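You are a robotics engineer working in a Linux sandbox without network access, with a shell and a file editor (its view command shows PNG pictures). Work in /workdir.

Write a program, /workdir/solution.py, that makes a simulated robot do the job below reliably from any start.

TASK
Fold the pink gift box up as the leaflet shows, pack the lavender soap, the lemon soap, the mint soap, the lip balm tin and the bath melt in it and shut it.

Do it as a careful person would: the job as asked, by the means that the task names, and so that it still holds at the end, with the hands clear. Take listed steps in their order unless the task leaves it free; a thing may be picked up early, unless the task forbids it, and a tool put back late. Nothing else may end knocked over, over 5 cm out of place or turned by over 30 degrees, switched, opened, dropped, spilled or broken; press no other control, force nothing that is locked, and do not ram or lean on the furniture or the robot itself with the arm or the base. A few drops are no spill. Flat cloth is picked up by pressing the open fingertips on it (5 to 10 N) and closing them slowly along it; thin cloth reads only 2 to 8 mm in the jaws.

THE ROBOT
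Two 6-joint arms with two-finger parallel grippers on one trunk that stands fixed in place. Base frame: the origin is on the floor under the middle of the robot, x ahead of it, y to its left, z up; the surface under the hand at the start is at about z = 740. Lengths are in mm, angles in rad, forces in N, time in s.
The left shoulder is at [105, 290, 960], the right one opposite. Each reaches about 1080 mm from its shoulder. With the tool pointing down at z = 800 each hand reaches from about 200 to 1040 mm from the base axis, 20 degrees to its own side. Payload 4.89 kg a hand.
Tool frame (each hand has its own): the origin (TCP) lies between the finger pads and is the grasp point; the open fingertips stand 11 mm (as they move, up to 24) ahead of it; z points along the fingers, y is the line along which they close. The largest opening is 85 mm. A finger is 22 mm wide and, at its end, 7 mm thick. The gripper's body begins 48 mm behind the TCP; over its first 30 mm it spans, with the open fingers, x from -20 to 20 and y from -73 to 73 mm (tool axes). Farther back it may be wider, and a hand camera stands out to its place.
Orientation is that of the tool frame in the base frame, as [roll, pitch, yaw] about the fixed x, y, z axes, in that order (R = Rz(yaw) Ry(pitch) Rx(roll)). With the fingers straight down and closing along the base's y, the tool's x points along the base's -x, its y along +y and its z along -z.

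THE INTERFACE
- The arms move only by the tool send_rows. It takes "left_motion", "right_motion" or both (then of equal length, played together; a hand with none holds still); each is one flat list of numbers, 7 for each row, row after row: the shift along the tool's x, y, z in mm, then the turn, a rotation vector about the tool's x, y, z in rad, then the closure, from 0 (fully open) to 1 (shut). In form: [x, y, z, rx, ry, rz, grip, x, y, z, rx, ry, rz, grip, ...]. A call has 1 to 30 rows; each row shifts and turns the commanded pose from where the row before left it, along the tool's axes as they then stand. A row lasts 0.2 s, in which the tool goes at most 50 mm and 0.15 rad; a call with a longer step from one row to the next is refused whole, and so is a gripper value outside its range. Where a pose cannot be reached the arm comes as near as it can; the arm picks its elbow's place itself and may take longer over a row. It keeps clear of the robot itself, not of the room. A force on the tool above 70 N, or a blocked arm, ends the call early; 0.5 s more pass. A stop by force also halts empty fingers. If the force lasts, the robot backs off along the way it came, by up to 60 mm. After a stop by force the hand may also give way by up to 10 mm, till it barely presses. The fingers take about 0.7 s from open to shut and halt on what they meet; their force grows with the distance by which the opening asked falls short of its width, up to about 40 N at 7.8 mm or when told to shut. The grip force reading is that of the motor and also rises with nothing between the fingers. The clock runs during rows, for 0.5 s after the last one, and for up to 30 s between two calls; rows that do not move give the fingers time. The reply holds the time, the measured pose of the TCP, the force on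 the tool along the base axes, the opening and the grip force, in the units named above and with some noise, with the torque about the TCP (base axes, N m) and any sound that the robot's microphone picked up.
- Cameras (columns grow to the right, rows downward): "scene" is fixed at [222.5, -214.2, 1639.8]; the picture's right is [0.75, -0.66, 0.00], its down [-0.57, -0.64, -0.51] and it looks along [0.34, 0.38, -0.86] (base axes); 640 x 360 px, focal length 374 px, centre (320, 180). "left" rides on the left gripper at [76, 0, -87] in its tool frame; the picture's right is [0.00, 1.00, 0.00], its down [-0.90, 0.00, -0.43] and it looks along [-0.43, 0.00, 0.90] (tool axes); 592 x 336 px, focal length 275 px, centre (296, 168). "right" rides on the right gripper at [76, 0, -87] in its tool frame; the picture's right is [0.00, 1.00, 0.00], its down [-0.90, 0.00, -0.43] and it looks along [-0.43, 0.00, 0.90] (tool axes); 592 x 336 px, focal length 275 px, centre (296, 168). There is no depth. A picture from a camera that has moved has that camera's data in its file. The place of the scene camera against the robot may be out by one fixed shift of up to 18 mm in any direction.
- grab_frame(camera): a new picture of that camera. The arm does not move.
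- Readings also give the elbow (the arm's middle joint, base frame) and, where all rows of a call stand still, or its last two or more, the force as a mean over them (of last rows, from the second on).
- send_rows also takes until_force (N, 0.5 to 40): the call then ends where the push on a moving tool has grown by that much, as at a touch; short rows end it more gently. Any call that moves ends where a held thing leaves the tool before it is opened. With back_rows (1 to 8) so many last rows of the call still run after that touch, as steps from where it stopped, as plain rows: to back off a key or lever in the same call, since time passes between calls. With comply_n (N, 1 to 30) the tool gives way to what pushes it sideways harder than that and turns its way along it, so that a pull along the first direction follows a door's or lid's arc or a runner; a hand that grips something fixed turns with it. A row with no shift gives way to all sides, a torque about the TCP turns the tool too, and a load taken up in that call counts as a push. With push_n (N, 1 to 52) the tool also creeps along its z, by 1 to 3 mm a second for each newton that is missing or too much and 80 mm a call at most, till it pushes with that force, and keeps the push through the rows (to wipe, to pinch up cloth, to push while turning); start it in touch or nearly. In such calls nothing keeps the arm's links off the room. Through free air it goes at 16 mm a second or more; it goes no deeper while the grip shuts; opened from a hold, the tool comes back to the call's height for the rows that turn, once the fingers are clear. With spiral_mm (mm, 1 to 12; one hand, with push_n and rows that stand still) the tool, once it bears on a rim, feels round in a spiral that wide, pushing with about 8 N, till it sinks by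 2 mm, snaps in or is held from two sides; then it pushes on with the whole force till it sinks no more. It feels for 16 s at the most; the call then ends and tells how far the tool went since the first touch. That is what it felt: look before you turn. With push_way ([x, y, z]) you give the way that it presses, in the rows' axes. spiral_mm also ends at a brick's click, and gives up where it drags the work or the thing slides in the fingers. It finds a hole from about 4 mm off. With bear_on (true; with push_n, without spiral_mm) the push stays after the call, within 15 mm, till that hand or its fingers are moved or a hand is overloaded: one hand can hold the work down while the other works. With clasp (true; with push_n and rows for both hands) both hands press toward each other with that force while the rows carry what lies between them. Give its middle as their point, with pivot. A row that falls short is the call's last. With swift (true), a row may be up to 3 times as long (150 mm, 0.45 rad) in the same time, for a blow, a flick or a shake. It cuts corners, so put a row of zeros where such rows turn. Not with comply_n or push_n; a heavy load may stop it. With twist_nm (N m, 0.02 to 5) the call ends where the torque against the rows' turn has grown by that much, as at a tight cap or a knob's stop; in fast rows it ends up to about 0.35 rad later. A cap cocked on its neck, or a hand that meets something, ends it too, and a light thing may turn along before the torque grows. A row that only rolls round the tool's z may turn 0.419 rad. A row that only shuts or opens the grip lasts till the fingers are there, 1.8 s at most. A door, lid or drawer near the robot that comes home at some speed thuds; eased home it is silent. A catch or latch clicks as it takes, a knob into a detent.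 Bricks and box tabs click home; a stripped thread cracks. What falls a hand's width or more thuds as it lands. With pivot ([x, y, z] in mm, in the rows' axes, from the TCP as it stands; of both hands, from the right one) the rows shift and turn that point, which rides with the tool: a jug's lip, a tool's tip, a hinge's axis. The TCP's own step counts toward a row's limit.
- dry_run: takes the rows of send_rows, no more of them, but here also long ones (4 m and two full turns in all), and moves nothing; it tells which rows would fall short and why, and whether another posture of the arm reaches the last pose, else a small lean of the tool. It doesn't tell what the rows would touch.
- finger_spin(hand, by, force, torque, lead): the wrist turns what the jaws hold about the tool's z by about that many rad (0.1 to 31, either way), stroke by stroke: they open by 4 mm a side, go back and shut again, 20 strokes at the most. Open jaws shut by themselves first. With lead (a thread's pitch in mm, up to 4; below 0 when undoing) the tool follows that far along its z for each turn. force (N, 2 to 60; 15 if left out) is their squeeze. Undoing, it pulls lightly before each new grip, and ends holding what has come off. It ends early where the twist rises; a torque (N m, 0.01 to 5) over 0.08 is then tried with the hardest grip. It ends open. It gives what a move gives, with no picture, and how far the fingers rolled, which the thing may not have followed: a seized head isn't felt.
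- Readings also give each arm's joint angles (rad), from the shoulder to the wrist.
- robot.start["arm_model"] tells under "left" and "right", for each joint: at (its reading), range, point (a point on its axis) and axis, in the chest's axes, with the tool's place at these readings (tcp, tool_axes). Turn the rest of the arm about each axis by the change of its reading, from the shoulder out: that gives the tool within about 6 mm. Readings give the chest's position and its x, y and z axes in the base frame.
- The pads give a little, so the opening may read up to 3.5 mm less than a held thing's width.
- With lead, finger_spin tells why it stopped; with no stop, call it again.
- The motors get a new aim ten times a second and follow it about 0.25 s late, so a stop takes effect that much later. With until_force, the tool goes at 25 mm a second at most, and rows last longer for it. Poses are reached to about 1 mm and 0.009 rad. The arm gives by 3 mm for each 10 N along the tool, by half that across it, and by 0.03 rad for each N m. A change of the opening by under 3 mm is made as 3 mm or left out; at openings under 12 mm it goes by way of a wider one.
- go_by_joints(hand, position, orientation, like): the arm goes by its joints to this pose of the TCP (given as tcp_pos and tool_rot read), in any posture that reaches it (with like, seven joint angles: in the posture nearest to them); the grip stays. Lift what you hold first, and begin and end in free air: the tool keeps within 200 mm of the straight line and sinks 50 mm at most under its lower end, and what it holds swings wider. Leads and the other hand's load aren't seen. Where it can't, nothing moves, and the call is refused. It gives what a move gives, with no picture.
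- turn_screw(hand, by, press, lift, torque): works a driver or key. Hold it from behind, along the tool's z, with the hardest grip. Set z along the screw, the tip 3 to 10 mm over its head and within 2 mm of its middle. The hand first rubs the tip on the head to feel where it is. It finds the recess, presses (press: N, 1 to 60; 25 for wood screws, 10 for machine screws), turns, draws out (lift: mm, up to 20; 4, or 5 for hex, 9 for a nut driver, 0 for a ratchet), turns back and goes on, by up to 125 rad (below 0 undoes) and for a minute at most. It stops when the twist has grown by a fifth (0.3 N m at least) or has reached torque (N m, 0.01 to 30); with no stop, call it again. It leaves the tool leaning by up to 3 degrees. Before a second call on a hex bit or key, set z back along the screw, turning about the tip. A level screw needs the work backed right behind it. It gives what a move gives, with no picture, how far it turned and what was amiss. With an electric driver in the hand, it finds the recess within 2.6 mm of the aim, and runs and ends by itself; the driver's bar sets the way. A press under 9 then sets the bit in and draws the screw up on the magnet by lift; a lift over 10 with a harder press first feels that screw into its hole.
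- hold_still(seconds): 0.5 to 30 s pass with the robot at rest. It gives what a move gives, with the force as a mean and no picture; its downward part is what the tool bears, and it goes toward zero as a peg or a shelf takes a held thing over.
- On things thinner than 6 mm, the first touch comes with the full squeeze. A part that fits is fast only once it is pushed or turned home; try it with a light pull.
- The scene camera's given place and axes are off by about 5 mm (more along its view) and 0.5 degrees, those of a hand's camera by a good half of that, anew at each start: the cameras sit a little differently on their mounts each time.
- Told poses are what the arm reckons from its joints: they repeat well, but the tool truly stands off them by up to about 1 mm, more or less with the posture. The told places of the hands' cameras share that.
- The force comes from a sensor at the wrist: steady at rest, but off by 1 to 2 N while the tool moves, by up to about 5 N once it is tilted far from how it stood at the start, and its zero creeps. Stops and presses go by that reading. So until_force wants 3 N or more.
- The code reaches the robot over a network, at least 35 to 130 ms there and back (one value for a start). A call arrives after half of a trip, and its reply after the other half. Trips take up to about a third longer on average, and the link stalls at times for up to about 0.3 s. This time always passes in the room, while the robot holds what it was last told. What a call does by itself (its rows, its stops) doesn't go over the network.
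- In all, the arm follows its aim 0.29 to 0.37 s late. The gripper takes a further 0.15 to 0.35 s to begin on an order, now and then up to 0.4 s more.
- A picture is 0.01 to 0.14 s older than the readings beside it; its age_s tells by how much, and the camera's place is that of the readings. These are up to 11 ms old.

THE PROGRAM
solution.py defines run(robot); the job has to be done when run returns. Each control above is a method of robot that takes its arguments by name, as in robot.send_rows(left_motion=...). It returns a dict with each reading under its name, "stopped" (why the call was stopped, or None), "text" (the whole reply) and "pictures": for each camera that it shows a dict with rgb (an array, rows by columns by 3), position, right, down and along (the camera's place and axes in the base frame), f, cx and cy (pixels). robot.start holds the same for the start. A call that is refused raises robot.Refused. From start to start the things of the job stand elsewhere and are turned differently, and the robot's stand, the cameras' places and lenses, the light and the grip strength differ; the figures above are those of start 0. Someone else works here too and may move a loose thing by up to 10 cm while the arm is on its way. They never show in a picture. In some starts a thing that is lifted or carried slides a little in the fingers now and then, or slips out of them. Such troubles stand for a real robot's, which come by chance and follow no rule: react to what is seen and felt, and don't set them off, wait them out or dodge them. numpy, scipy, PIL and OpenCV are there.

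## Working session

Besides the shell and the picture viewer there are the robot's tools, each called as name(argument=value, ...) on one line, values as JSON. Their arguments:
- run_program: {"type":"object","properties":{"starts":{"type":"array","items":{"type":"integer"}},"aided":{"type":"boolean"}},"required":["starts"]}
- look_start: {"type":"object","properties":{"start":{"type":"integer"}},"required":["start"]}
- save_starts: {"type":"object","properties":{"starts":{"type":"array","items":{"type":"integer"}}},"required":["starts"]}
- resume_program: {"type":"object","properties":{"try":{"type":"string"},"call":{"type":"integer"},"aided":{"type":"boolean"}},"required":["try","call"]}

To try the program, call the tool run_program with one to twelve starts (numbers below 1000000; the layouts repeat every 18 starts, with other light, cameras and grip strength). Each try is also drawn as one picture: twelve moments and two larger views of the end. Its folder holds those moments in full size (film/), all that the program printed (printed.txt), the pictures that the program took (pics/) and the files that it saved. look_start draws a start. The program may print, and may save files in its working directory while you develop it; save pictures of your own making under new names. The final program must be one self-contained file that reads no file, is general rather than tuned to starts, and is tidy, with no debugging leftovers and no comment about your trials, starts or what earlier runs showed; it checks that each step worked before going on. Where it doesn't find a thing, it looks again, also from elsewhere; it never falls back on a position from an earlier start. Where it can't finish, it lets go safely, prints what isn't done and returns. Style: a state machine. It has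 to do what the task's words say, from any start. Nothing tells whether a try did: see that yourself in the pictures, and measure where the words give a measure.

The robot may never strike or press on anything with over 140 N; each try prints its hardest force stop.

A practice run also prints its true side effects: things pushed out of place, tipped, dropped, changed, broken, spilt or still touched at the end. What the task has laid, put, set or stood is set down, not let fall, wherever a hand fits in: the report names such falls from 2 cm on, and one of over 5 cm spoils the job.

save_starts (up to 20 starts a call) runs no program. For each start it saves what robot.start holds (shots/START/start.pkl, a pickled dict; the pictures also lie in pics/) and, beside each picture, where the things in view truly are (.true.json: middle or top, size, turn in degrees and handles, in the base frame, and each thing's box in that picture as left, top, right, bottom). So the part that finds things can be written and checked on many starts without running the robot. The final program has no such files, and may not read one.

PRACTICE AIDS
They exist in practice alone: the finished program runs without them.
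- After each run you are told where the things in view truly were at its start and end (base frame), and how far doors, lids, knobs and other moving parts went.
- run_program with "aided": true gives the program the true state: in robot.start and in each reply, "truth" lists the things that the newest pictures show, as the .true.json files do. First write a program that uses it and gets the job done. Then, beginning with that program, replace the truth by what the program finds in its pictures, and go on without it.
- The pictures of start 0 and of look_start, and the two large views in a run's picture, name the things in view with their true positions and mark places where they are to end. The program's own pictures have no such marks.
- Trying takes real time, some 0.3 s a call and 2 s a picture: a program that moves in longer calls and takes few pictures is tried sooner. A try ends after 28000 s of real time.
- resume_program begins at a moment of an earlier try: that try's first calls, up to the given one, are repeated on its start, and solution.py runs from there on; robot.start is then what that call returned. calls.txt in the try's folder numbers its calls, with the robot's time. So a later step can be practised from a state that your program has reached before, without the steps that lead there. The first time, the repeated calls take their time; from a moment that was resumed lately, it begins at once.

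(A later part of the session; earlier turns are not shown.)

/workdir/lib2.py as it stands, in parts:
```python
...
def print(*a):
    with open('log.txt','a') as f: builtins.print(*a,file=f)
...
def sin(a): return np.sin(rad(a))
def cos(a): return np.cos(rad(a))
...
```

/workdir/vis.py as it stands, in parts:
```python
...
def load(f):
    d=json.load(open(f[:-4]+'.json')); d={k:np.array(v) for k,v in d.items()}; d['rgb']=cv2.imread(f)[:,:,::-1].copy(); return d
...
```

```bash
cd /workdir && ls runs/025_start2 runs/025_start2/pics runs/021_start2/pics runs/023_start2/pics shots/2 shots/2/pics; cat mont.py; cat shots/2/pics/000_scene.true.json | head -c 2500
```

```text
runs/021_start2/pics:
000_left.json
000_left.png
000_right.json
000_right.png
000_scene.json
000_scene.png
080_right.json
080_right.png

runs/023_start2/pics:
140_right.json
140_right.png
141_scene.json
141_scene.png
167_right.json
167_right.png
186_right.json
186_right.png

runs/025_start2:
calls.txt
film
film.png
log.txt
pics
printed.txt
solution.py

runs/025_start2/pics:
175_right.json
175_right.png

shots/2:
pics
start.pkl

shots/2/pics:
000_left.json
000_left.png
000_left.true.json
000_right.json
000_right.png
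000_right.true.json
000_scene.json
000_scene.png
000_scene.true.json
import sys, cv2, numpy as np
def mont(files, out, cols=3, scale=1.0):
    ims=[cv2.imread(f) for f in files]
    h=max(i.shape[0] for i in ims); w=max(i.shape[1] for i in ims)
    rows=(len(ims)+cols-1)//cols
    M=np.zeros((rows*h,cols*w,3),np.uint8)
    for k,i in enumerate(ims):
        M[k//cols*h:k//cols*h+i.shape[0],k%cols*w:k%cols*w+i.shape[1]]=i
        cv2.putText(M,files[k][-28:],(k%cols*w+2,k//cols*h+12),0,0.4,(0,255,255),1)
    if scale!=1: M=cv2.resize(M,None,fx=scale,fy=scale,interpolation=cv2.INTER_CUBIC if scale>1 else cv2.INTER_AREA)
    cv2.imwrite(out,M)
if __name__=='__main__':
    mont(sys.argv[4:],sys.argv[1],int(sys.argv[2]),float(sys.argv[3]))
{"time_s": 0.0, "things": [{"name": "pink gift box", "centre": [477.0, 178.0, 741.0], "size": [183.0, 153.0, 3.0], "yaw": -69.0, "tilt": 0, "foot_top_z": [740.0, 743.0], "box": [246, 136, 345, 215]}, {"name": "pink gift box inside", "top": [479.0, 178.0, 743.0], "size": [156.0, 116.0], "yaw": -69.0}, {"name": "lemon soap", "centre": [484.0, -163.0, 753.0], "size": [52.0, 34.0, 18.0], "yaw": 95.0, "tilt": 0, "foot_top_z": [744.0, 762.0], "box": [350, 277, 377, 306]}, {"name": "lip balm tin", "centre": [418.0, -168.0, 753.0], "size": [40.0, 40.0, 18.0], "yaw": 95.0, "tilt": 0, "foot_top_z": [744.0, 762.0], "box": [324, 295, 345, 317]}, {"name": "pink gift box lid", "centre": [660.0, 249.0, 741.0], "moves": "turns", "axis": [0.36, -0.93, 0.0], "pivot": [593.0, 223.0, 741.0], "now": 0.0, "shut_open": [90.0, 0.0], "box": [307, 99, 395, 163]}, {"name": "pink gift box back wall", "centre": [571.0, 214.0, 741.0], "moves": "turns", "axis": [0.36, -0.93, 0.0], "pivot": [549.0, 206.0, 741.0], "now": -0.0, "shut_open": [90.0, 0.0], "box": [293, 126, 359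, 176]}, {"name": "pink gift box right lid wing", "centre": [701.0, 152.0, 741.0], "handles": [[716.0, 144.0, 741.0]], "moves": "turns", "axis": [-0.93, -0.36, 0.0], "pivot": [692.0, 168.0, 741.0], "now": 0.0, "shut_open": [90.0, 0.0], "box": [360, 134, 402, 165]}, {"name": "pink gift box left lid wing", "centre": [624.0, 348.0, 741.0], "handles": [[630.0, 365.0, 741.0]], "moves": "turns", "axis": [0.93, 0.36, 0.0], "pivot": [628.0, 330.0, 741.0], "now": 0.0, "shut_open": [90.0, 0.0], "box": [307, 96, 343, 125]}, {"name": "pink gift box lid flap", "centre": [745.0, 282.0, 741.0], "handles": [[756.0, 287.0, 741.0]], "moves": "turns", "axis": [0.36, -0.93, 0.0], "pivot": [726.0, 275.0, 741.0], "now": 0.0, "shut_open": [90.0, 0.0], "box": [347, 95, 400, 131]}, {"name": "pink gift box right back ear", "centre": [613.0, 107.0, 741.0], "handles": [[630.0, 118.0, 741.0]], "moves": "turns", "axis": [0.36, -0.93, 0.0], "pivot": [588.0, 96.0, 741.0], "now": 0.0, "shut_open": [90.0, 0.0], "box": [346, 165, 371, 187]}, {"name": "pink gift box left back ear", "centre": [528.0, 322.0, 741.0], "handles": [[551.0, 320.0, 741.0]], "moves": "turns", "axis": [0.36, -0.93, 0.0], "pivot": [503.0, 313.0, 741.0], "now": 0.0, "shut_open": [90.0, 0.0], "box": [280, 118, 306, 136]}, {"name": "yellow towel", "centre": [624.0, -524.0, 765.0], "corners": [[523.0, -572.0, 777.0], [715.0, -610.0, 763.0], [704.0, -466.0, 756.0], [529.0, -431.0, 779.0]
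```

View /workdir/shots/2/pics/000_left.png

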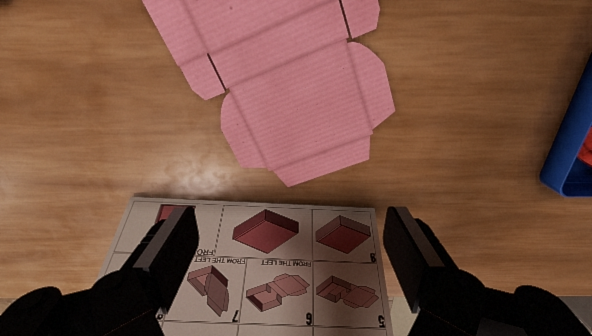

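```bash
cd /workdir && cat runs/021_start2/log.txt | cut -c1-170; echo ------; cat runs/022_start2/log.txt | cut -c1-170
```

```text
#1 4s up l (-149.8 -0.2 120.5) F(-0.0 0.5 -0.2) O(0 0 0)  B477,178,741/-69/0
#1 4s up r (49.5 -0.2 120.3) F(0.3 0.1 0.5) O(-0 1 -0) 
#4 9s hold r (24.9 0.7 2.0) F(0.4 -4.3 39.6) O(0 1 -0) 
#6 13s edge l (-139.0 0.1 -0.3) F(-8.1 -0.4 3.5) O(0 -4 40) 
#7 18s pry l (-122.8 0.7 32.5) F(-22.9 -0.5 14.1) O(9 -5 39) ls=43  B479,174,741/-69/0
#8 19s rel l (-146.7 0.6 5.3) F(-0.2 0.2 -0.1) O(8 -5 40) ls=18
#9 26s A170 l (-55.7 0.8 14.1) F(-4.6 -0.9 14.1) O(8 -4 39) ls=160 lbe=-75 lfe=-75
#10 28s rel l (-109.9 0.4 31.9) F(-0.0 -0.1 -0.2) O(8 -5 40) ls=89 lbe=-39 lfe=-39  B479,175,741/-69/0
#14 34s hold l (-24.2 -0.1 2.1) F(0.6 -3.9 43.8) O(-0 0 0)  B479,174,741/-69/0
#16 38s edge r (138.5 0.2 -0.2) F(6.9 -0.8 2.9) O(0 -4 44) 
#17 43s pry r (122.8 1.0 33.4) F(22.0 -3.9 14.5) O(-8 -3 43) rs=44  B478,177,741/-69/0
#18 45s rel r (146.1 0.4 5.4) F(0.3 0.2 0.6) O(-7 -3 44) rs=19
#19 52s A170 r (55.1 0.4 14.5) F(5.0 -3.2 14.4) O(-7 -2 43) rs=160 rbe=-75 rfe=-75
#20 54s rel r (109.2 0.4 31.3) F(0.0 0.3 0.2) O(-7 -3 43) rs=89 rbe=-38 rfe=-38
#22 59s ear r (65.5 -36.3 8.1) F(-0.7 -0.1 0.1) O(-6 -1 43) rfe=162 rs=87
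#23 61s rel r (58.8 -104.2 63.8) F(0.1 0.4 0.3) O(-6 -2 43) rfe=85 rs=86
#24 67s ear r (65.0 37.3 7.6) F(-0.2 0.7 0.6) O(-5 -1 43) rbe=161
#25 69s rel r (58.2 106.0 64.1) F(0.0 0.3 0.2) O(-5 -2 43) rbe=88
#29 76s hold r (24.9 0.2 2.1) F(0.3 -4.4 39.5) O(1 -0 -0) 
#30 81s ear l (-66.5 36.3 9.3) F(1.0 0.1 0.2) O(0 -4 40) lbe=162 ls=85
#31 83s rel l (-59.6 104.5 65.5) F(0.0 0.6 -0.4) O(1 -4 39) lbe=85
#32 88s ear l (-66.1 -37.3 9.3) F(0.4 -0.4 0.6) O(0 -4 40) lfe=162 ls=86
#33 90s rel l (-59.5 -105.1 64.5) F(-0.2 0.5 -0.2) O(1 -4 39) lfe=85
#37 99s hold l (-0.2 19.5 2.1) F(-0.8 -4.0 43.6) O(0 1 0)  B477,176,741/-69/0
#39 103s edge r (-0.3 -177.1 -0.3) F(0.8 -10.7 5.1) O(-1 -3 43) 
#40 109s pry r (0.0 -144.0 37.6) F(-0.3 -4.5 2.6) O(-2 4 40) iw=56 wt=13 fw=1  B481,177,741/-69/0
#41 111s rel r (0.1 -185.0 5.2) F(0.3 0.7 0.7) O(-2 3 40) iw=26 wt=1
#42 113s toe r (-0.3 -152.1 17.8) F(0.1 -1.0 0.3) O(-1 3 40) iw=35 wt=4 fw=5
#43 116s up r (-0.5 -73.0 73.8) F(-1.0 -1.5 3.9) O(-1 4 40) iw=45 wt=9 fw=74 lfe=88 rfe=87
#44 117s rel r (0.5 -179.7 69.5) F(0.2 1.1 0.5) O(-2 4 40) iw=26 wt=1 lfe=85 rfe=85 fw=35
#47 126s roll1 r (-0.9 -53.0 81.5) F(0.3 -1.8 1.1) O(-2 -5 30) w60.7/0 iw=38 wt=7 fw=90 lfe=90 rfe=90 rs=85  B482,177,741/-69/0
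#48 129s roll2 r (-1.1 -40.6 57.9) F(0.9 -0.7 4.7) O(-2 -4 30) w61.2/1 wt=14 iw=73
#49 131s down r (-0.5 -38.3 37.1) F(0.0 0.6 3.5) O(-2 -4 30) w44.4/1 wt=11 iw=108
#50 133s w33 r (-0.8 -60.9 26.9) F(-0.4 1.9 3.3) O(-1 -4 30) w32.4/3 iw=125
#51 135s w22 r (-0.9 -65.7 21.3) F(1.7 0.7 9.0) O(-1 -4 30) w23.2/4 wt=28 rs=86
#52 137s w13 r (-0.7 -69.2 20.6) F(0.0 5.9 1.9) O(-2 -5 30) w15.6/14 wt=42 ls=87
#53 139s w8 r (-0.4 -71.6 24.6) F(0.1 1.8 0.7) O(-1 -1 4) w11.5/14 wt=50 iw=123 rs=87 stopped in row 4 (right hand): the held thing left the tool; the commanded pose is n
#54 143s slide r (-0.3 -72.9 9.4) F(0.5 -0.2 10.0) O(-0 -0 3) w9.2/18 iw=120 wt=60
#55 146s w0 r (0.9 -73.4 23.4) F(0.1 2.4 -0.5) O(0 -1 7) wt=58 iw=122 bw=2 ls=88  B480,176,745/-68/3
#56 148s slide r (0.3 -73.6 16.1) F(4.3 -6.6 25.5) O(1 1 3) wt=60 iw=120 bw=0  B481,176,741/-69/0
#57 151s open r (0.2 -72.9 16.2) F(0.3 2.0 2.2) O(0 0 4) w21.2/1 iw=116 wt=52 fw=90
#58 152s up r (0.3 -73.5 89.3) F(-0.1 0.7 0.2) O(-1 1 6) w21.2/0 iw=72 wt=32 fw=52 lfe=86 rfe=86  B477,175,741/-69/0
#59 pic right 
------
#3 128s roll2 r (29.5 -40.6 57.2) F(0.4 -0.5 4.5) O(-2 -5 33) w61.2/1 wt=14 iw=73 fw=91 rfe=91 lbe=85 rbe=88 lfe=91 ls=85 rs=85  B480,177,741/-69/0
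#4 130s down r (29.6 -39.0 37.4) F(-0.0 0.5 4.0) O(-2 -5 33) w44.9/1 wt=11 iw=108
#5 132s w33 r (29.1 -61.6 27.5) F(-1.5 0.3 3.8) O(-1 -4 33) w33.1/1 iw=123  B481,177,741/-69/0
#6 134s w22 r (29.4 -66.2 21.0) F(0.4 0.0 8.5) O(-1 -5 33) w23.9/9 iw=126 wt=26 rs=86 ls=86
#7 137s w13 r (29.4 -70.3 20.7) F(-0.7 2.8 2.5) O(-1 -5 34) w16.1/11 wt=42 iw=124
#8 141s over l (-45.6 -75.3 74.4) F(-1.0 0.8 0.7) O(0 0 3) wt=46 rs=87 ls=87  B480,177,742/-69/0
#9 143s w8 r (29.6 -72.3 21.3) F(0.2 0.7 -0.4) O(-1 1 1) w10.8/10 wt=54 iw=122  B481,177,743/-69/0
#11 146s press l (-45.4 -72.1 53.8) F(-1.3 -1.5 10.0) O(1 1 -4) wt=57 iw=121  B482,176,742/-69/0
#12 148s press l (-45.0 -72.0 53.2) F(-1.2 -2.4 21.9) O(2 0 -6) wt=60 iw=119  B482,177,742/-69/0
#13 149s press l (-44.9 -70.7 51.0) F(-1.5 -0.4 27.0) O(2 1 -6) wt=80 iw=100 ls=89 rs=89 heard: click, click
#14 151s open r (29.7 -72.5 21.9) F(0.2 0.5 0.2) O(-1 1 26) w21.2/0 iw=98 rfe=90
#15 152s off l (-99.6 -20.1 100.7) F(-1.1 0.2 -0.2) O(0 1 0) fw=90 lfe=90  B481,177,742/-69/0
#16 153s up r (29.3 -71.9 90.1) F(-0.2 0.2 0.0) O(-1 0 -0) w21.2/0 
#17 pic right 
#21 163s hold r (40.7 189.8 2.1) F(-0.3 -4.4 34.9) O(-1 0 -0)  B482,177,742/-69/0
#23 167s pinch l (-91.5 -12.2 26.2) F(0.4 -2.7 0.0) O(-1 -4 35) 
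#24 170s tray l (-92.2 36.6 83.8) F(-2.2 -8.8 6.7) O(-1 -2 34) ls=90 lbe=87 bw=48  B505,187,798/-69/48
#25 172s tray l (-91.8 100.3 90.0) F(-1.1 -0.3 11.9) O(-1 -3 35) rbe=89 lbe=90 bw=88  B551,204,818/-69/88
#26 177s wait l (-91.8 100.3 90.0) F(-1.2 -0.4 11.8) O(-1 -4 35) 
#27 181s open l (-91.5 43.8 83.6) F(0.4 1.0 1.2) O(-1 -4 35) w29.9/0 lbe=86 rbe=87 bw=39  B498,184,789/-69/39
#28 186s out l (-150.1 191.9 97.3) F(-0.0 -0.3 0.5) O(-1 -4 35) 
#30 190s edge l (-126.8 205.6 -0.2) F(-10.2 1.5 3.6) O(-1 -3 35) 
#31 194s pry l (-115.4 206.0 24.3) F(-25.6 -2.0 13.7) O(6 -3 34) llw=38  B499,181,789/-69/38
#32 196s rel l (-134.7 204.7 5.9) F(0.2 -0.2 0.5) O(6 -4 35) llw=16
#33 203s A180 l (-59.9 205.9 5.8) F(-0.1 -0.9 8.2) O(6 -4 35) llw=172
#34 204s rel l (-102.9 205.3 23.6) F(0.4 0.3 0.2) O(6 -4 35) llw=98
#37 212s edge l (-0.3 306.8 -0.1) F(-0.4 6.9 2.4) O(5 -4 35) 
#38 217s pry l (-1.8 294.1 27.7) F(-4.7 17.5 11.3) O(5 -8 36) lf=44  B498,179,789/-69/38
#39 218s rel l (-0.2 315.0 5.9) F(-0.1 0.0 0.4) O(5 -8 36) lf=19
#41 232s A182 l (0.3 239.9 6.0) F(-0.3 -0.3 7.7) O(5 -7 35) lf=172
#42 234s rel l (-0.1 282.7 25.4) F(-0.1 -0.4 0.3) O(5 -7 36) lf=103
#46 243s hold l (-25.2 195.1 1.9) F(-1.7 -4.8 42.4) O(4 -5 34) 
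#49 250s edge r (126.8 205.1 -0.1) F(8.5 -2.3 3.3) O(-2 -6 44) 
#50 254s pry r (112.1 205.9 24.4) F(10.5 0.6 6.2) O(-2 -6 44) rlw=52  B498,180,789/-68/38
#51 256s rel r (134.8 204.7 5.8) F(-0.2 0.3 0.5) O(-3 -6 45) rlw=25
#52 263s A180 r (60.2 204.8 6.1) F(-0.4 -0.1 5.5) O(-2 -6 44) rlw=172
#53 265s rel r (102.9 204.8 24.8) F(-0.4 0.3 0.2) O(-3 -6 44) rlw=98
#54 268s rest r (220.4 100.0 120.2) F(-0.1 0.3 0.1) O(-2 -6 45) 
#55 270s down l (-25.9 195.3 2.4) F(-2.0 -3.3 8.0) O(0 0 0)  stops so far: 1, the hardest at 85 N stopped in row 7 (left hand): the force on the tool passed its limit at 
RuntimeError: stopped in row 7 (left hand): the force on the tool passed its limit at 85 N (the readings are from after the stop); the commanded pose 
```

```bash
cd /workdir && cat runs/023_start2/log.txt | cut -c1-170; echo ------; cat runs/025_start2/log.txt | cut -c1-170; cat e7.py
```

```text
#1 270s lift l (-25.5 191.3 4.3) F(-0.8 0.9 0.8) O(0 0 -0) llw=98 lf=103 bw=38 lbe=86 rlw=98 rbe=87 rs=89 ls=90  B498,180,789/-68/38
#2 273s down l (-23.8 141.1 190.7) F(-0.6 0.1 0.2) O(0 0 0) wt=80 iw=99 fw=90 lfe=90 rfe=90
#4 279s flat l (-46.6 -74.0 51.5) F(-0.6 0.2 4.2) O(-0 0 0)  B481,173,741/-68/0
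#5 281s test l (-46.2 -73.9 72.8) F(-0.3 0.0 0.6) O(-0 0 0) 
#6 284s flat l (-46.6 -74.0 51.5) F(-1.7 -1.0 6.3) O(0 0 0) 
#8 pic right bw=40
#9 pic scene 
#11 293s lavender soap r (391.6 -146.8 10.4) F(-0.0 0.2 0.7) O(-1 -0 6) w34.0/18 
#12 297s put r (-0.1 36.1 10.4) F(0.3 0.6 -0.1) O(-1 -0 6) w34.0/18 
#13 300s rel r (0.2 35.9 79.9) F(0.1 0.2 -0.4) O(-1 -1 6) w39.1/0 
#14 302s away l (-200.1 -0.7 161.4) F(0.3 -0.0 0.2) O(-0 0 -0) 
#16 308s lemon soap r (312.6 -123.0 10.8) F(0.4 0.2 0.1) O(-0 0 1) w34.0/19 
#17 312s put r (48.6 21.2 12.2) F(0.2 -0.5 4.4) O(-0 0 0) w34.0/19 
#18 315s rel r (48.7 20.9 79.9) F(0.3 0.1 -0.1) O(-0 0 0) w39.1/0 
#20 320s mint soap r (372.8 -208.8 11.2) F(-0.1 0.1 0.2) O(-0 1 0) w34.0/18 
#21 325s put r (-49.5 21.2 10.5) F(0.1 -0.0 0.2) O(0 0 0) w34.0/18 
#22 327s rel r (-49.5 20.8 79.8) F(-0.1 0.1 -0.5) O(0 0 0) w39.1/0 
#24 333s lip balm tin r (292.5 -185.9 10.8) F(-0.1 0.0 0.0) O(-0 -0 0) w39.1/17 
#25 338s put r (32.8 -25.6 9.8) F(-0.1 0.3 0.2) O(-0 0 0) w39.1/18 
#26 340s rel r (33.1 -26.3 79.9) F(0.0 0.0 -0.1) O(-0 0 0) w45.3/0 
#28 346s bath melt r (315.5 -258.5 13.3) F(-1.4 -2.4 10.4) O(-0 0 1) w42.8/19 
#29 351s put r (-33.9 -26.0 14.6) F(0.7 -2.3 10.9) O(-0 0 1) w42.8/19 
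#30 354s rel r (-33.5 -26.1 79.7) F(0.1 0.3 -0.5) O(-0 0 1) w48.8/0 
#32 pic right 
#34 362s hold r (69.7 -73.5 51.3) F(0.0 -1.0 9.4) O(-0 0 1) 
#35 364s b88 l (-19.4 78.0 173.2) F(-0.1 1.0 0.5) O(0 -1 9) ld=6 rbe=89
#36 366s l42 l (-19.5 -0.3 145.4) F(0.2 2.5 1.1) O(0 -1 9) ld=39  B481,173,742/-68/0
#37 368s leave r (169.6 -149.9 89.3) F(-0.1 0.2 0.4) O(-0 2 1) bw=90 lbe=90  B480,173,741/-68/0
#38 370s l62 l (-19.6 -27.7 113.6) F(-0.3 1.5 1.4) O(-0 0 0) ld=58  B480,172,741/-68/0
#39 371s l70 l (-19.8 -34.8 98.7) F(-0.5 0.3 1.9) O(-0 0 1) ld=66
#40 372s l76 l (-20.4 -38.9 86.5) F(0.0 0.9 2.5) O(-0 0 0) ld=72
#41 374s l82 l (-19.7 -42.5 74.0) F(0.1 1.3 1.3) O(-0 0 0) ld=78
#42 375s l88 l (-20.1 -43.7 61.9) F(-0.2 -0.3 2.0) O(-0 0 0) ld=84
#43 377s l91 l (-20.3 -44.0 55.4) F(-0.1 0.2 1.9) O(-0 0 0) ld=87
#44 378s l93 l (-20.2 -44.2 51.2) F(-0.7 -0.1 1.8) O(-0 0 0) ld=89
#45 381s wait l (-20.2 -33.2 50.9) F(-0.6 -0.1 1.8) O(-0 1 0) 
#46 383s lift l (-20.0 -40.0 74.1) F(-0.3 0.9 0.5) O(0 1 0) ld=82 bw=87
#47 385s off l (-198.9 0.7 205.2) F(-0.1 0.6 0.6) O(-0 0 0) ld=52
#48 392s end r (100.5 -149.9 200.8) F(0.1 0.5 -0.3) O(-0 0 1) lbe=87
#49 pic right 
------
#2 289s hold r (-0.1 -73.7 51.1) F(1.1 0.2 6.8) O(-0 0 2) wt=80 fw=90 lf=63 rs=89 ls=90 llw=98 rlw=97 rbe=87 lbe=86  B481,173,741/-68/0
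#3 292s b88 l (0.3 77.2 192.6) F(-0.8 1.8 1.7) O(1 -1 6) w84.9/0 ld=6 bw=87 rbe=89  B481,173,742/-68/0
#4 294s l46 l (-0.6 14.1 115.1) F(-0.4 1.9 3.8) O(1 1 7) w85.1/0 ld=43 bw=90 lbe=90  B480,173,741/-68/0
#5 296s leave r (-0.1 -114.8 68.9) F(0.4 0.3 0.3) O(-0 2 3) ld=42  B477,172,741/-68/0
#6 298s l64 l (-0.5 80.1 35.3) F(0.7 0.8 3.1) O(0 1 0) w85.1/1 ld=60  B475,171,741/-69/0
#7 300s f1 r (0.5 -75.5 71.3) F(-0.4 -0.8 0.4) O(0 2 4) lf=68
#8 302s f2 r (0.2 -62.9 65.8) F(1.6 -3.0 0.5) O(-1 4 9) lf=90 ld=57
#9 304s l70 l (9.9 38.2 47.9) F(0.3 3.4 10.4) O(0 -3 1) w85.6/2 lf=104 ld=63
#9 304s l70 r (-0.1 -61.9 58.3) F(0.3 -2.6 0.6) O(0 3 10) 
#10 306s l78 l (10.3 36.7 40.5) F(0.8 1.9 6.3) O(0 -1 0) w86.0/3 lf=113 ld=74
#10 306s l78 r (0.3 -64.9 59.0) F(0.1 -1.1 0.3) O(1 2 6) 
#11 307s out r (0.6 -130.3 109.7) F(-0.1 0.8 0.2) O(-0 2 3) ld=75 lf=97  B473,170,741/-69/0
#12 309s l87 l (-1.1 80.4 35.8) F(0.7 1.1 3.4) O(0 1 0) w85.1/1 ld=85 lf=94  B471,169,741/-69/0
#13 310s l91 l (-0.8 80.7 36.2) F(-0.4 0.4 3.2) O(-0 1 0) w85.1/1 ld=89
#14 311s l92 l (-0.6 80.3 34.9) F(-0.1 0.4 2.8) O(0 1 0) w85.1/1 ld=91  B470,169,741/-69/0
#15 316s off l (-99.9 90.9 160.8) F(0.4 0.3 0.3) O(0 1 0) w84.9/0 lf=89  B471,169,741/-69/0
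#16 317s over r (0.3 -58.3 57.5) F(0.1 0.4 0.2) O(0 -0 0) 
#17 319s press r (0.5 -58.3 50.3) F(0.4 0.5 0.6) O(0 -0 0) 
#18 321s lift r (0.5 -58.1 79.4) F(-0.0 0.2 -0.5) O(0 -0 0) 
#19 325s press r (0.7 -58.2 47.4) F(-0.2 0.3 0.7) O(0 -0 0) 
#20 328s lift r (0.7 -58.4 79.2) F(-0.1 0.1 -0.5) O(0 -0 0) 
#21 332s press r (0.4 -57.7 45.3) F(-0.0 -0.3 4.0) O(0 -1 0) lf=88 ld=93
#22 335s lift r (0.3 -58.1 79.4) F(-0.0 0.4 -0.7) O(0 -0 0) 
#23 339s end r (-0.1 50.5 178.2) F(2.7 -35.7 -22.5) O(-2 36 22) w83.3/0 
#24 pic right 
def main(h):
    shut(h)
```

View /workdir/runs/025_start2/film.png

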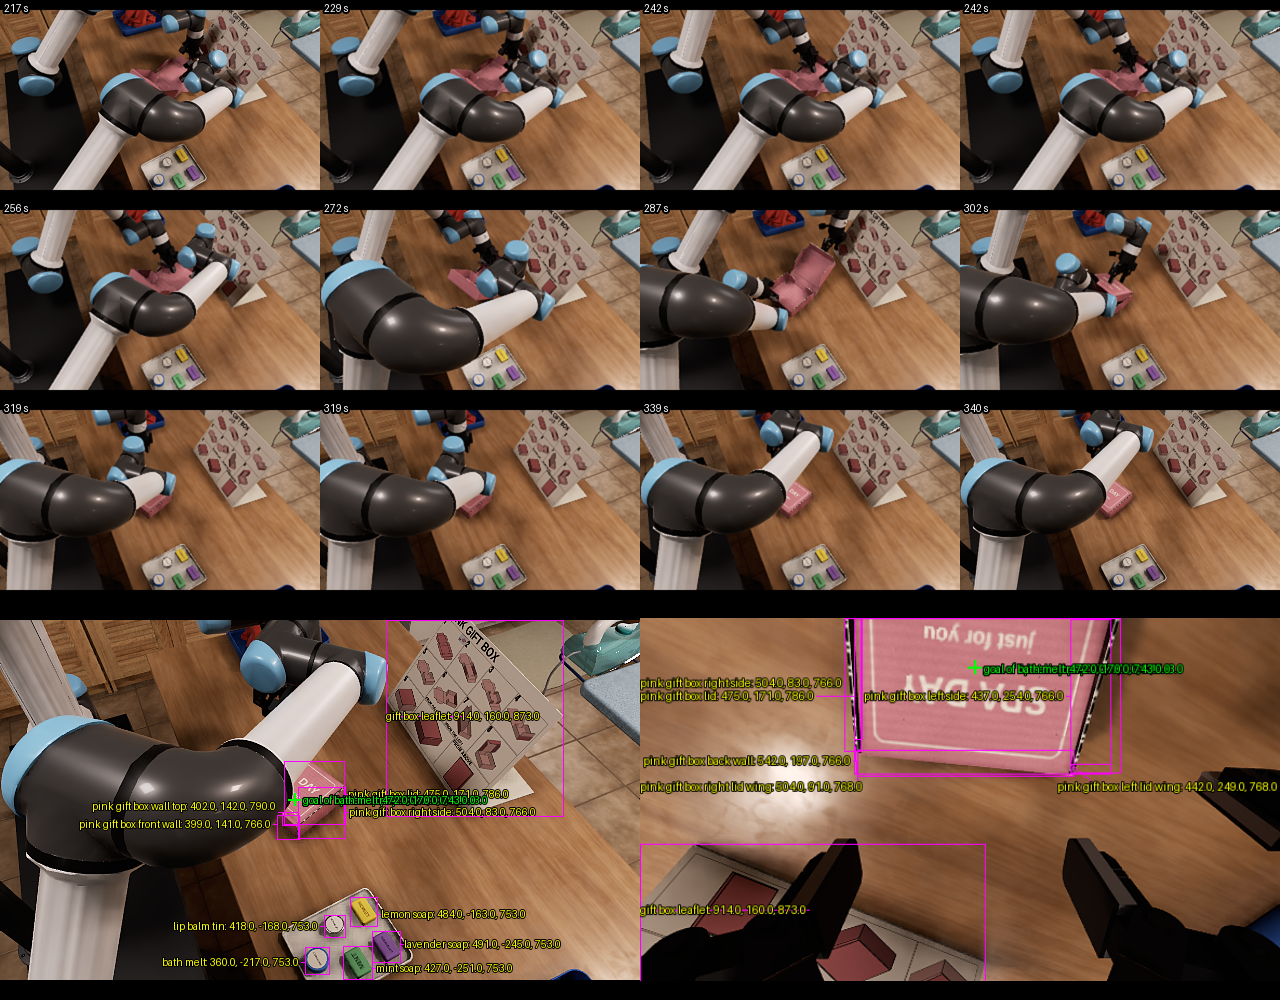

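```bash
cd /workdir && ls v | head -80; ls runs/00*/pics | head -60; cat runs/025_start2/printed.txt | head -20
```

```text
a.png
b.png
c.png
runs/002_start3/pics:
000_left.json
000_left.png
000_right.json
000_right.png
000_scene.json
000_scene.png
003_left.json
003_left.png
005_left.json
005_left.png
008_left.json
008_left.png
010_left.json
010_left.png
012_left.json
012_left.png
014_left.json
014_left.png
017_left.json
017_left.png

runs/003_start3/pics:
000_left.json
000_left.png
000_right.json
000_right.png
000_scene.json
000_scene.png
002_left.json
002_left.png
004_left.json
004_left.png
007_left.json
007_left.png
009_left.json
009_left.png
011_left.json
011_left.png
014_left.json
014_left.png
016_left.json
016_left.png
018_left.json
018_left.png
024_right.json
024_right.png
027_right.json
027_right.png
029_right.json
029_right.png
031_right.json
031_right.png
034_right.json
034_right.png
035_scene.json
035_scene.png
036_left.json
036_left.png
```

```bash
cd /workdir && python3 mont.py v/a.png 3 0.8 runs/002_start3/pics/0{03,05,08,10,12,14}_left.png
```

```text
(no output)
```

View /workdir/v/a.png

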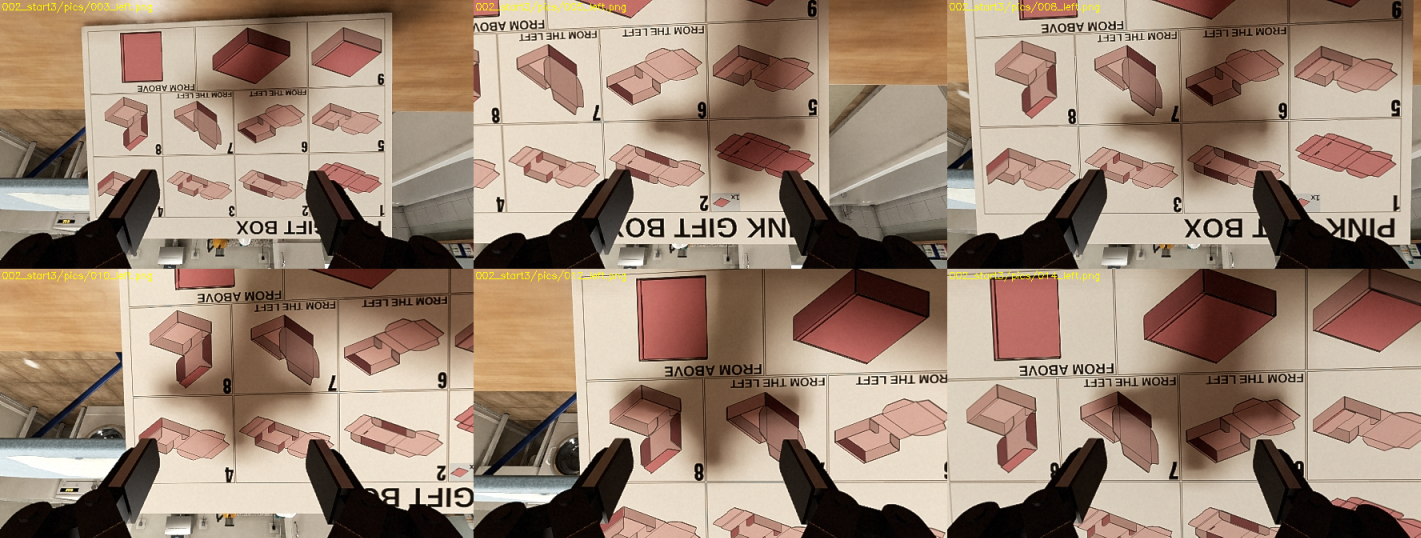

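```bash
cd /workdir && python3 - <<'E'
import pickle,json,numpy as np
st=pickle.load(open('shots/2/start.pkl','rb'))
print([k for k in st]); print(json.dumps(st['arm_model'])[:2600])
for s in range(18):
    st=pickle.load(open(f'shots/{s}/start.pkl','rb'))
    print(s,st['left_tcp_pos'],st['right_tcp_pos'],np.round(st['left_tool_rot'][2],2),np.round(st['right_tool_rot'][2],2))
E
grep -h -o "stopped in row[^\"]*" runs/*/log.txt runs/*/printed.txt runs/*/calls.txt | cut -c1-300 | sort | uniq -c | sort -rn | head -8; head -5 runs/025_start2/calls.txt | cut -c1-250
```

```text
['stopped', 'text', 'time_s', 'left_tcp_pos', 'left_tool_rot', 'left_ft_force', 'left_wrist_torque', 'left_width', 'left_finger_force', 'left_joint angles', 'left_elbow', 'right_tcp_pos', 'right_tool_rot', 'right_ft_force', 'right_wrist_torque', 'right_width', 'right_finger_force', 'right_joint angles', 'right_elbow', 'chest position', 'chest axes', 'pictures', 'arm_model']
{"left": {"at": [0.08657, 0.24766, 0.0, 1.51093, 1.75807, 1.57027, 0.08604], "range": [[-2.96706, 2.96706], [-1.65806, 1.95477], [0.0, 0.0], [0.03491, 2.86234], [-1.15192, 4.76475], [-2.96706, 2.96706], [-3.05433, 3.05433]], "point": [[60.0, 420.0, 0.0], [48.1, 282.5, 0.0], [48.1, 282.5, 0.0], [163.2, 404.0, 412.0], [546.9, 370.7, 338.9], [535.9, 244.2, 338.9], [635.5, 235.5, 238.9]], "axis": [[0.0, 0.0, -1.0], [0.0864, 0.9963, 0.0], [0.0, 0.0, 0.0], [0.0864, 0.9963, 0.0], [-0.0864, -0.9963, 0.0], [0.9963, -0.0864, -0.0004], [0.0004, 0.0005, 1.0]], "slides": [false, false, false, false, false, false, false], "tcp": [635.4, 235.4, 96.8], "tool_axes": [[-1.0, 0.0005, 0.0004], [0.0005, 1.0, -0.0005], [-0.0004, -0.0005, -1.0]]}, "right": {"at": [-0.10769, 0.24365, 0.0, 1.49871, 1.74411, 1.57376, -0.10786], "range": [[-2.96706, 2.96706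], [-1.65806, 1.95477], [0.0, 0.0], [0.03491, 2.86234], [-1.15192, 4.76475], [-2.96706, 2.96706], [-3.05433, 3.05433]], "point": [[60.0, -420.0, 0.0], [74.8, -282.8, 0.0], [74.8, -282.8, 0.0], [162.7, -424.1, 412.4], [546.7, -465.6, 345.5], [560.3, -339.3, 345.5], [659.9, -350.3, 245.6]], "axis": [[0.0, 0.0, 1.0], [0.1074, 0.9942, 0.0], [0.0, 0.0, 0.0], [0.1074, 0.9942, 0.0], [-0.1074, -0.9942, 0.0], [-0.9942, 0.1074, -0.0016], [0.0013, -0.0031, -1.0]], "slides": [false, false, false, false, false, false, false], "tcp": [660.1, -350.8, 103.6], "tool_axes": [[-1.0, -0.0002, -0.0013], [-0.0002, 1.0, -0.0031], [0.0013, -0.0031, -1.0]]}}
0 [617.9, 471.8, 1029.9] [545.6, -129.3, 1062.5] 3.14 3.14
1 [540.1, 150.9, 1073.1] [580.9, -470.5, 1031.7] -3.14 -3.14
2 [635.5, 235.1, 1056.8] [659.8, -350.9, 1063.7] 3.14 3.14
3 [585.6, 150.7, 1068.1] [670.5, -419.6, 1001.5] -3.14 3.14
4 [515.1, 221.2, 1067.3] [618.8, -244.4, 1034.4] 3.14 3.14
5 [531.2, 179.8, 1019.3] [548.5, -255.4, 1019.5] 3.14 3.14
6 [641.3, 82.5, 998.5] [614.2, -437.9, 987.8] -3.14 3.14
7 [548.0, 121.1, 1052.9] [552.4, -363.0, 1019.5] 3.14 3.14
8 [642.5, 195.7, 997.1] [606.4, -356.6, 1080.1] -3.14 3.14
9 [661.1, 390.4, 1004.2] [559.0, -213.2, 1008.8] 3.14 -3.14
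10 [603.6, 176.7, 987.6] [593.5, -441.5, 979.4] -3.14 3.14
11 [604.1, 238.8, 1013.1] [541.5, -311.0, 977.9] 3.14 -3.14
12 [646.1, 22.3, 995.6] [517.4, -439.7, 1012.5] -3.14 -3.14
13 [557.8, 256.2, 1063.8] [534.8, -281.6, 1014.0] -3.14 3.14
14 [643.8, 430.7, 1017.7] [613.6, -127.9, 985.7] 3.14 3.14
15 [585.4, 178.7, 979.2] [610.4, -438.7, 1070.5] 3.14 -3.14
16 [581.3, 352.1, 1014.3] [599.1, -164.1, 1025.8] 3.14 3.14
17 [529.1, 185.6, 1005.4] [607.9, -280.4, 1044.0] -3.14 3.14
      3 stopped in row 3 (left hand): the force on the tool passed its limit at 70 N (the readings are from after the stop); the commanded pose is now the measured one
      2 stopped in row 8 (right hand): the force on the tool passed its limit at 70 N (the readings are from after the stop); the commanded pose is now the measured one
      2 stopped in row 7 (right hand): the force on the tool changed by as much as was asked; the commanded pose now lies on the row's line, as far along as the tool got
      2 stopped in row 6 (left hand): the force on the tool passed its limit at 70 N (the readings are from after the stop); the commanded pose is now the measured one
      2 stopped in row 5 (right hand): the held thing left the tool; the commanded pose is now the measured one
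      2 stopped in row 4 (right hand): the force on the to
      2 stopped in row 4 (left hand): the force on the too
      1 stopped in row 9 (left hand): the force on the tool passed its limit at 70 N (the readings are from after the stop); the commanded pose is now the mea
1 4.4 s send_rows
2 6.0 s send_rows
3 8.0 s send_rows
4 9.0 s send_rows
5 10.4 s send_rows
```

```bash
cd /workdir && python3 - <<'E'
import json,numpy as np
names=['lavender soap','lemon soap','mint soap','lip balm tin','bath melt']
def rect(c,yaw,l,w,n=12):
    a=np.radians(yaw);R=np.array([[np.cos(a),-np.sin(a)],[np.sin(a),np.cos(a)]]);t=np.linspace(-1,1,n)
    P=np.array([(x*l/2,s*w/2) for x in t for s in(-1,1)]+[(s*l/2,x*w/2) for x in t for s in(-1,1)]);return P@R.T+c[:2]
for s in range(18):
    T={}
    for c in ('scene','left','right'):
        for t in json.load(open(f'shots/{s}/pics/000_{c}.true.json'))['things']: T[t['name']]=t
    tr=[k for k in T if 'tray' in k and 'inside' not in k]
    o=[]
    for n in names[:3]:
        if n not in T: o.append('?'); continue
        t=T[n]; a=np.radians(t['yaw']); ex=np.array([np.cos(a),np.sin(a)]); ey=np.array([-ex[1],ex[0]]); c=np.array(t['centre'][:2])
        best=99;who=''
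        for m in names+tr:
            if m==n or m not in T: continue
            u=T[m]; cc=np.array(u['centre'])
            if m in names[3:]: P=cc[:2]+u['size'][0]/2*np.array([[np.cos(x),np.sin(x)] for x in np.linspace(0,6.3,60)])
            else: P=rect(cc,u['yaw'],u['size'][0],u['size'][1],100)
            d=P-c; k=abs(d@ex)<13
            if k.any() and abs(d[k]@ey).min()-17<best: best=abs(d[k]@ey).min()-17; who=m[:4]
        o.append('%.0f%s'%(best,who))
    print(s,o,[ (k,T[k]['centre'][:2],T[k]['yaw']) for k in tr],[(k[:9],T[k]['centre'][:2]) for k in T if 'pink' not in k and k not in names+tr and 'centre' in T[k]])
E
```

```text
0 ['20whit', '19whit', '30lave'] [('white treat tray', [544.0, -43.0], 123.0)] []
1 ['30mint', '30lip ', '30lave'] [] [('yellow to', [574.0, -474.0]), ('small tow', [600.0, -475.0])]
2 ['?', '29lip ', '?'] [] [('yellow to', [624.0, -524.0]), ('small tow', [650.0, -525.0]), ('gift box ', [914.0, 160.0])]
3 ['30mint', '29lip ', '30lave'] [] [('yellow to', [574.0, -474.0]), ('small tow', [600.0, -475.0]), ('gift box ', [880.0, 200.0])]
4 ['30mint', '29lip ', '30lave'] [] []
5 ['19whit', '19whit', '30lave'] [('white treat tray', [572.0, -115.0], -139.0)] []
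6 ['30mint', '29lip ', '30lave'] [] [('yellow to', [674.0, -474.0]), ('small tow', [700.0, -475.0])]
7 ['19whit', '19whit', '29lave'] [('white treat tray', [494.0, -244.0], 84.0)] [('yellow to', [624.0, -524.0]), ('small tow', [650.0, -525.0])]
8 ['30mint', '29lip ', '30lave'] [] []
9 ['19whit', '19whit', '29lave'] [('white treat tray', [418.0, -79.0], -72.0)] [('yellow to', [624.0, -374.0]), ('small tow', [650.0, -375.0]), ('gift box ', [928.0, 307.0])]
10 ['30mint', '28lip ', '30lave'] [] [('yellow to', [624.0, -524.0]), ('small tow', [650.0, -525.0])]
11 ['19whit', '18whit', '29lave'] [('white treat tray', [444.0, -154.0], -153.0)] [('yellow to', [624.0, -424.0]), ('small tow', [650.0, -425.0])]
12 ['30mint', '?', '30lave'] [] [('yellow to', [574.0, -524.0]), ('gift box ', [875.0, 85.0]), ('small tow', [600.0, -525.0])]
13 ['19whit', '19whit', '30lave'] [('white treat tray', [453.0, -121.0], 144.0)] [('yellow to', [624.0, -424.0]), ('small tow', [650.0, -425.0])]
14 ['18whit', '19whit', '30lave'] [('white treat tray', [412.0, -62.0], -75.0)] [('yellow to', [624.0, -424.0])]
15 ['30mint', '29lip ', '30lave'] [] [('yellow to', [674.0, -474.0])]
16 ['31mint', '29lip ', '31lave'] [] []
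17 ['18whit', '18whit', '30lave'] [('white treat tray', [481.0, -200.0], 62.0)] []
```

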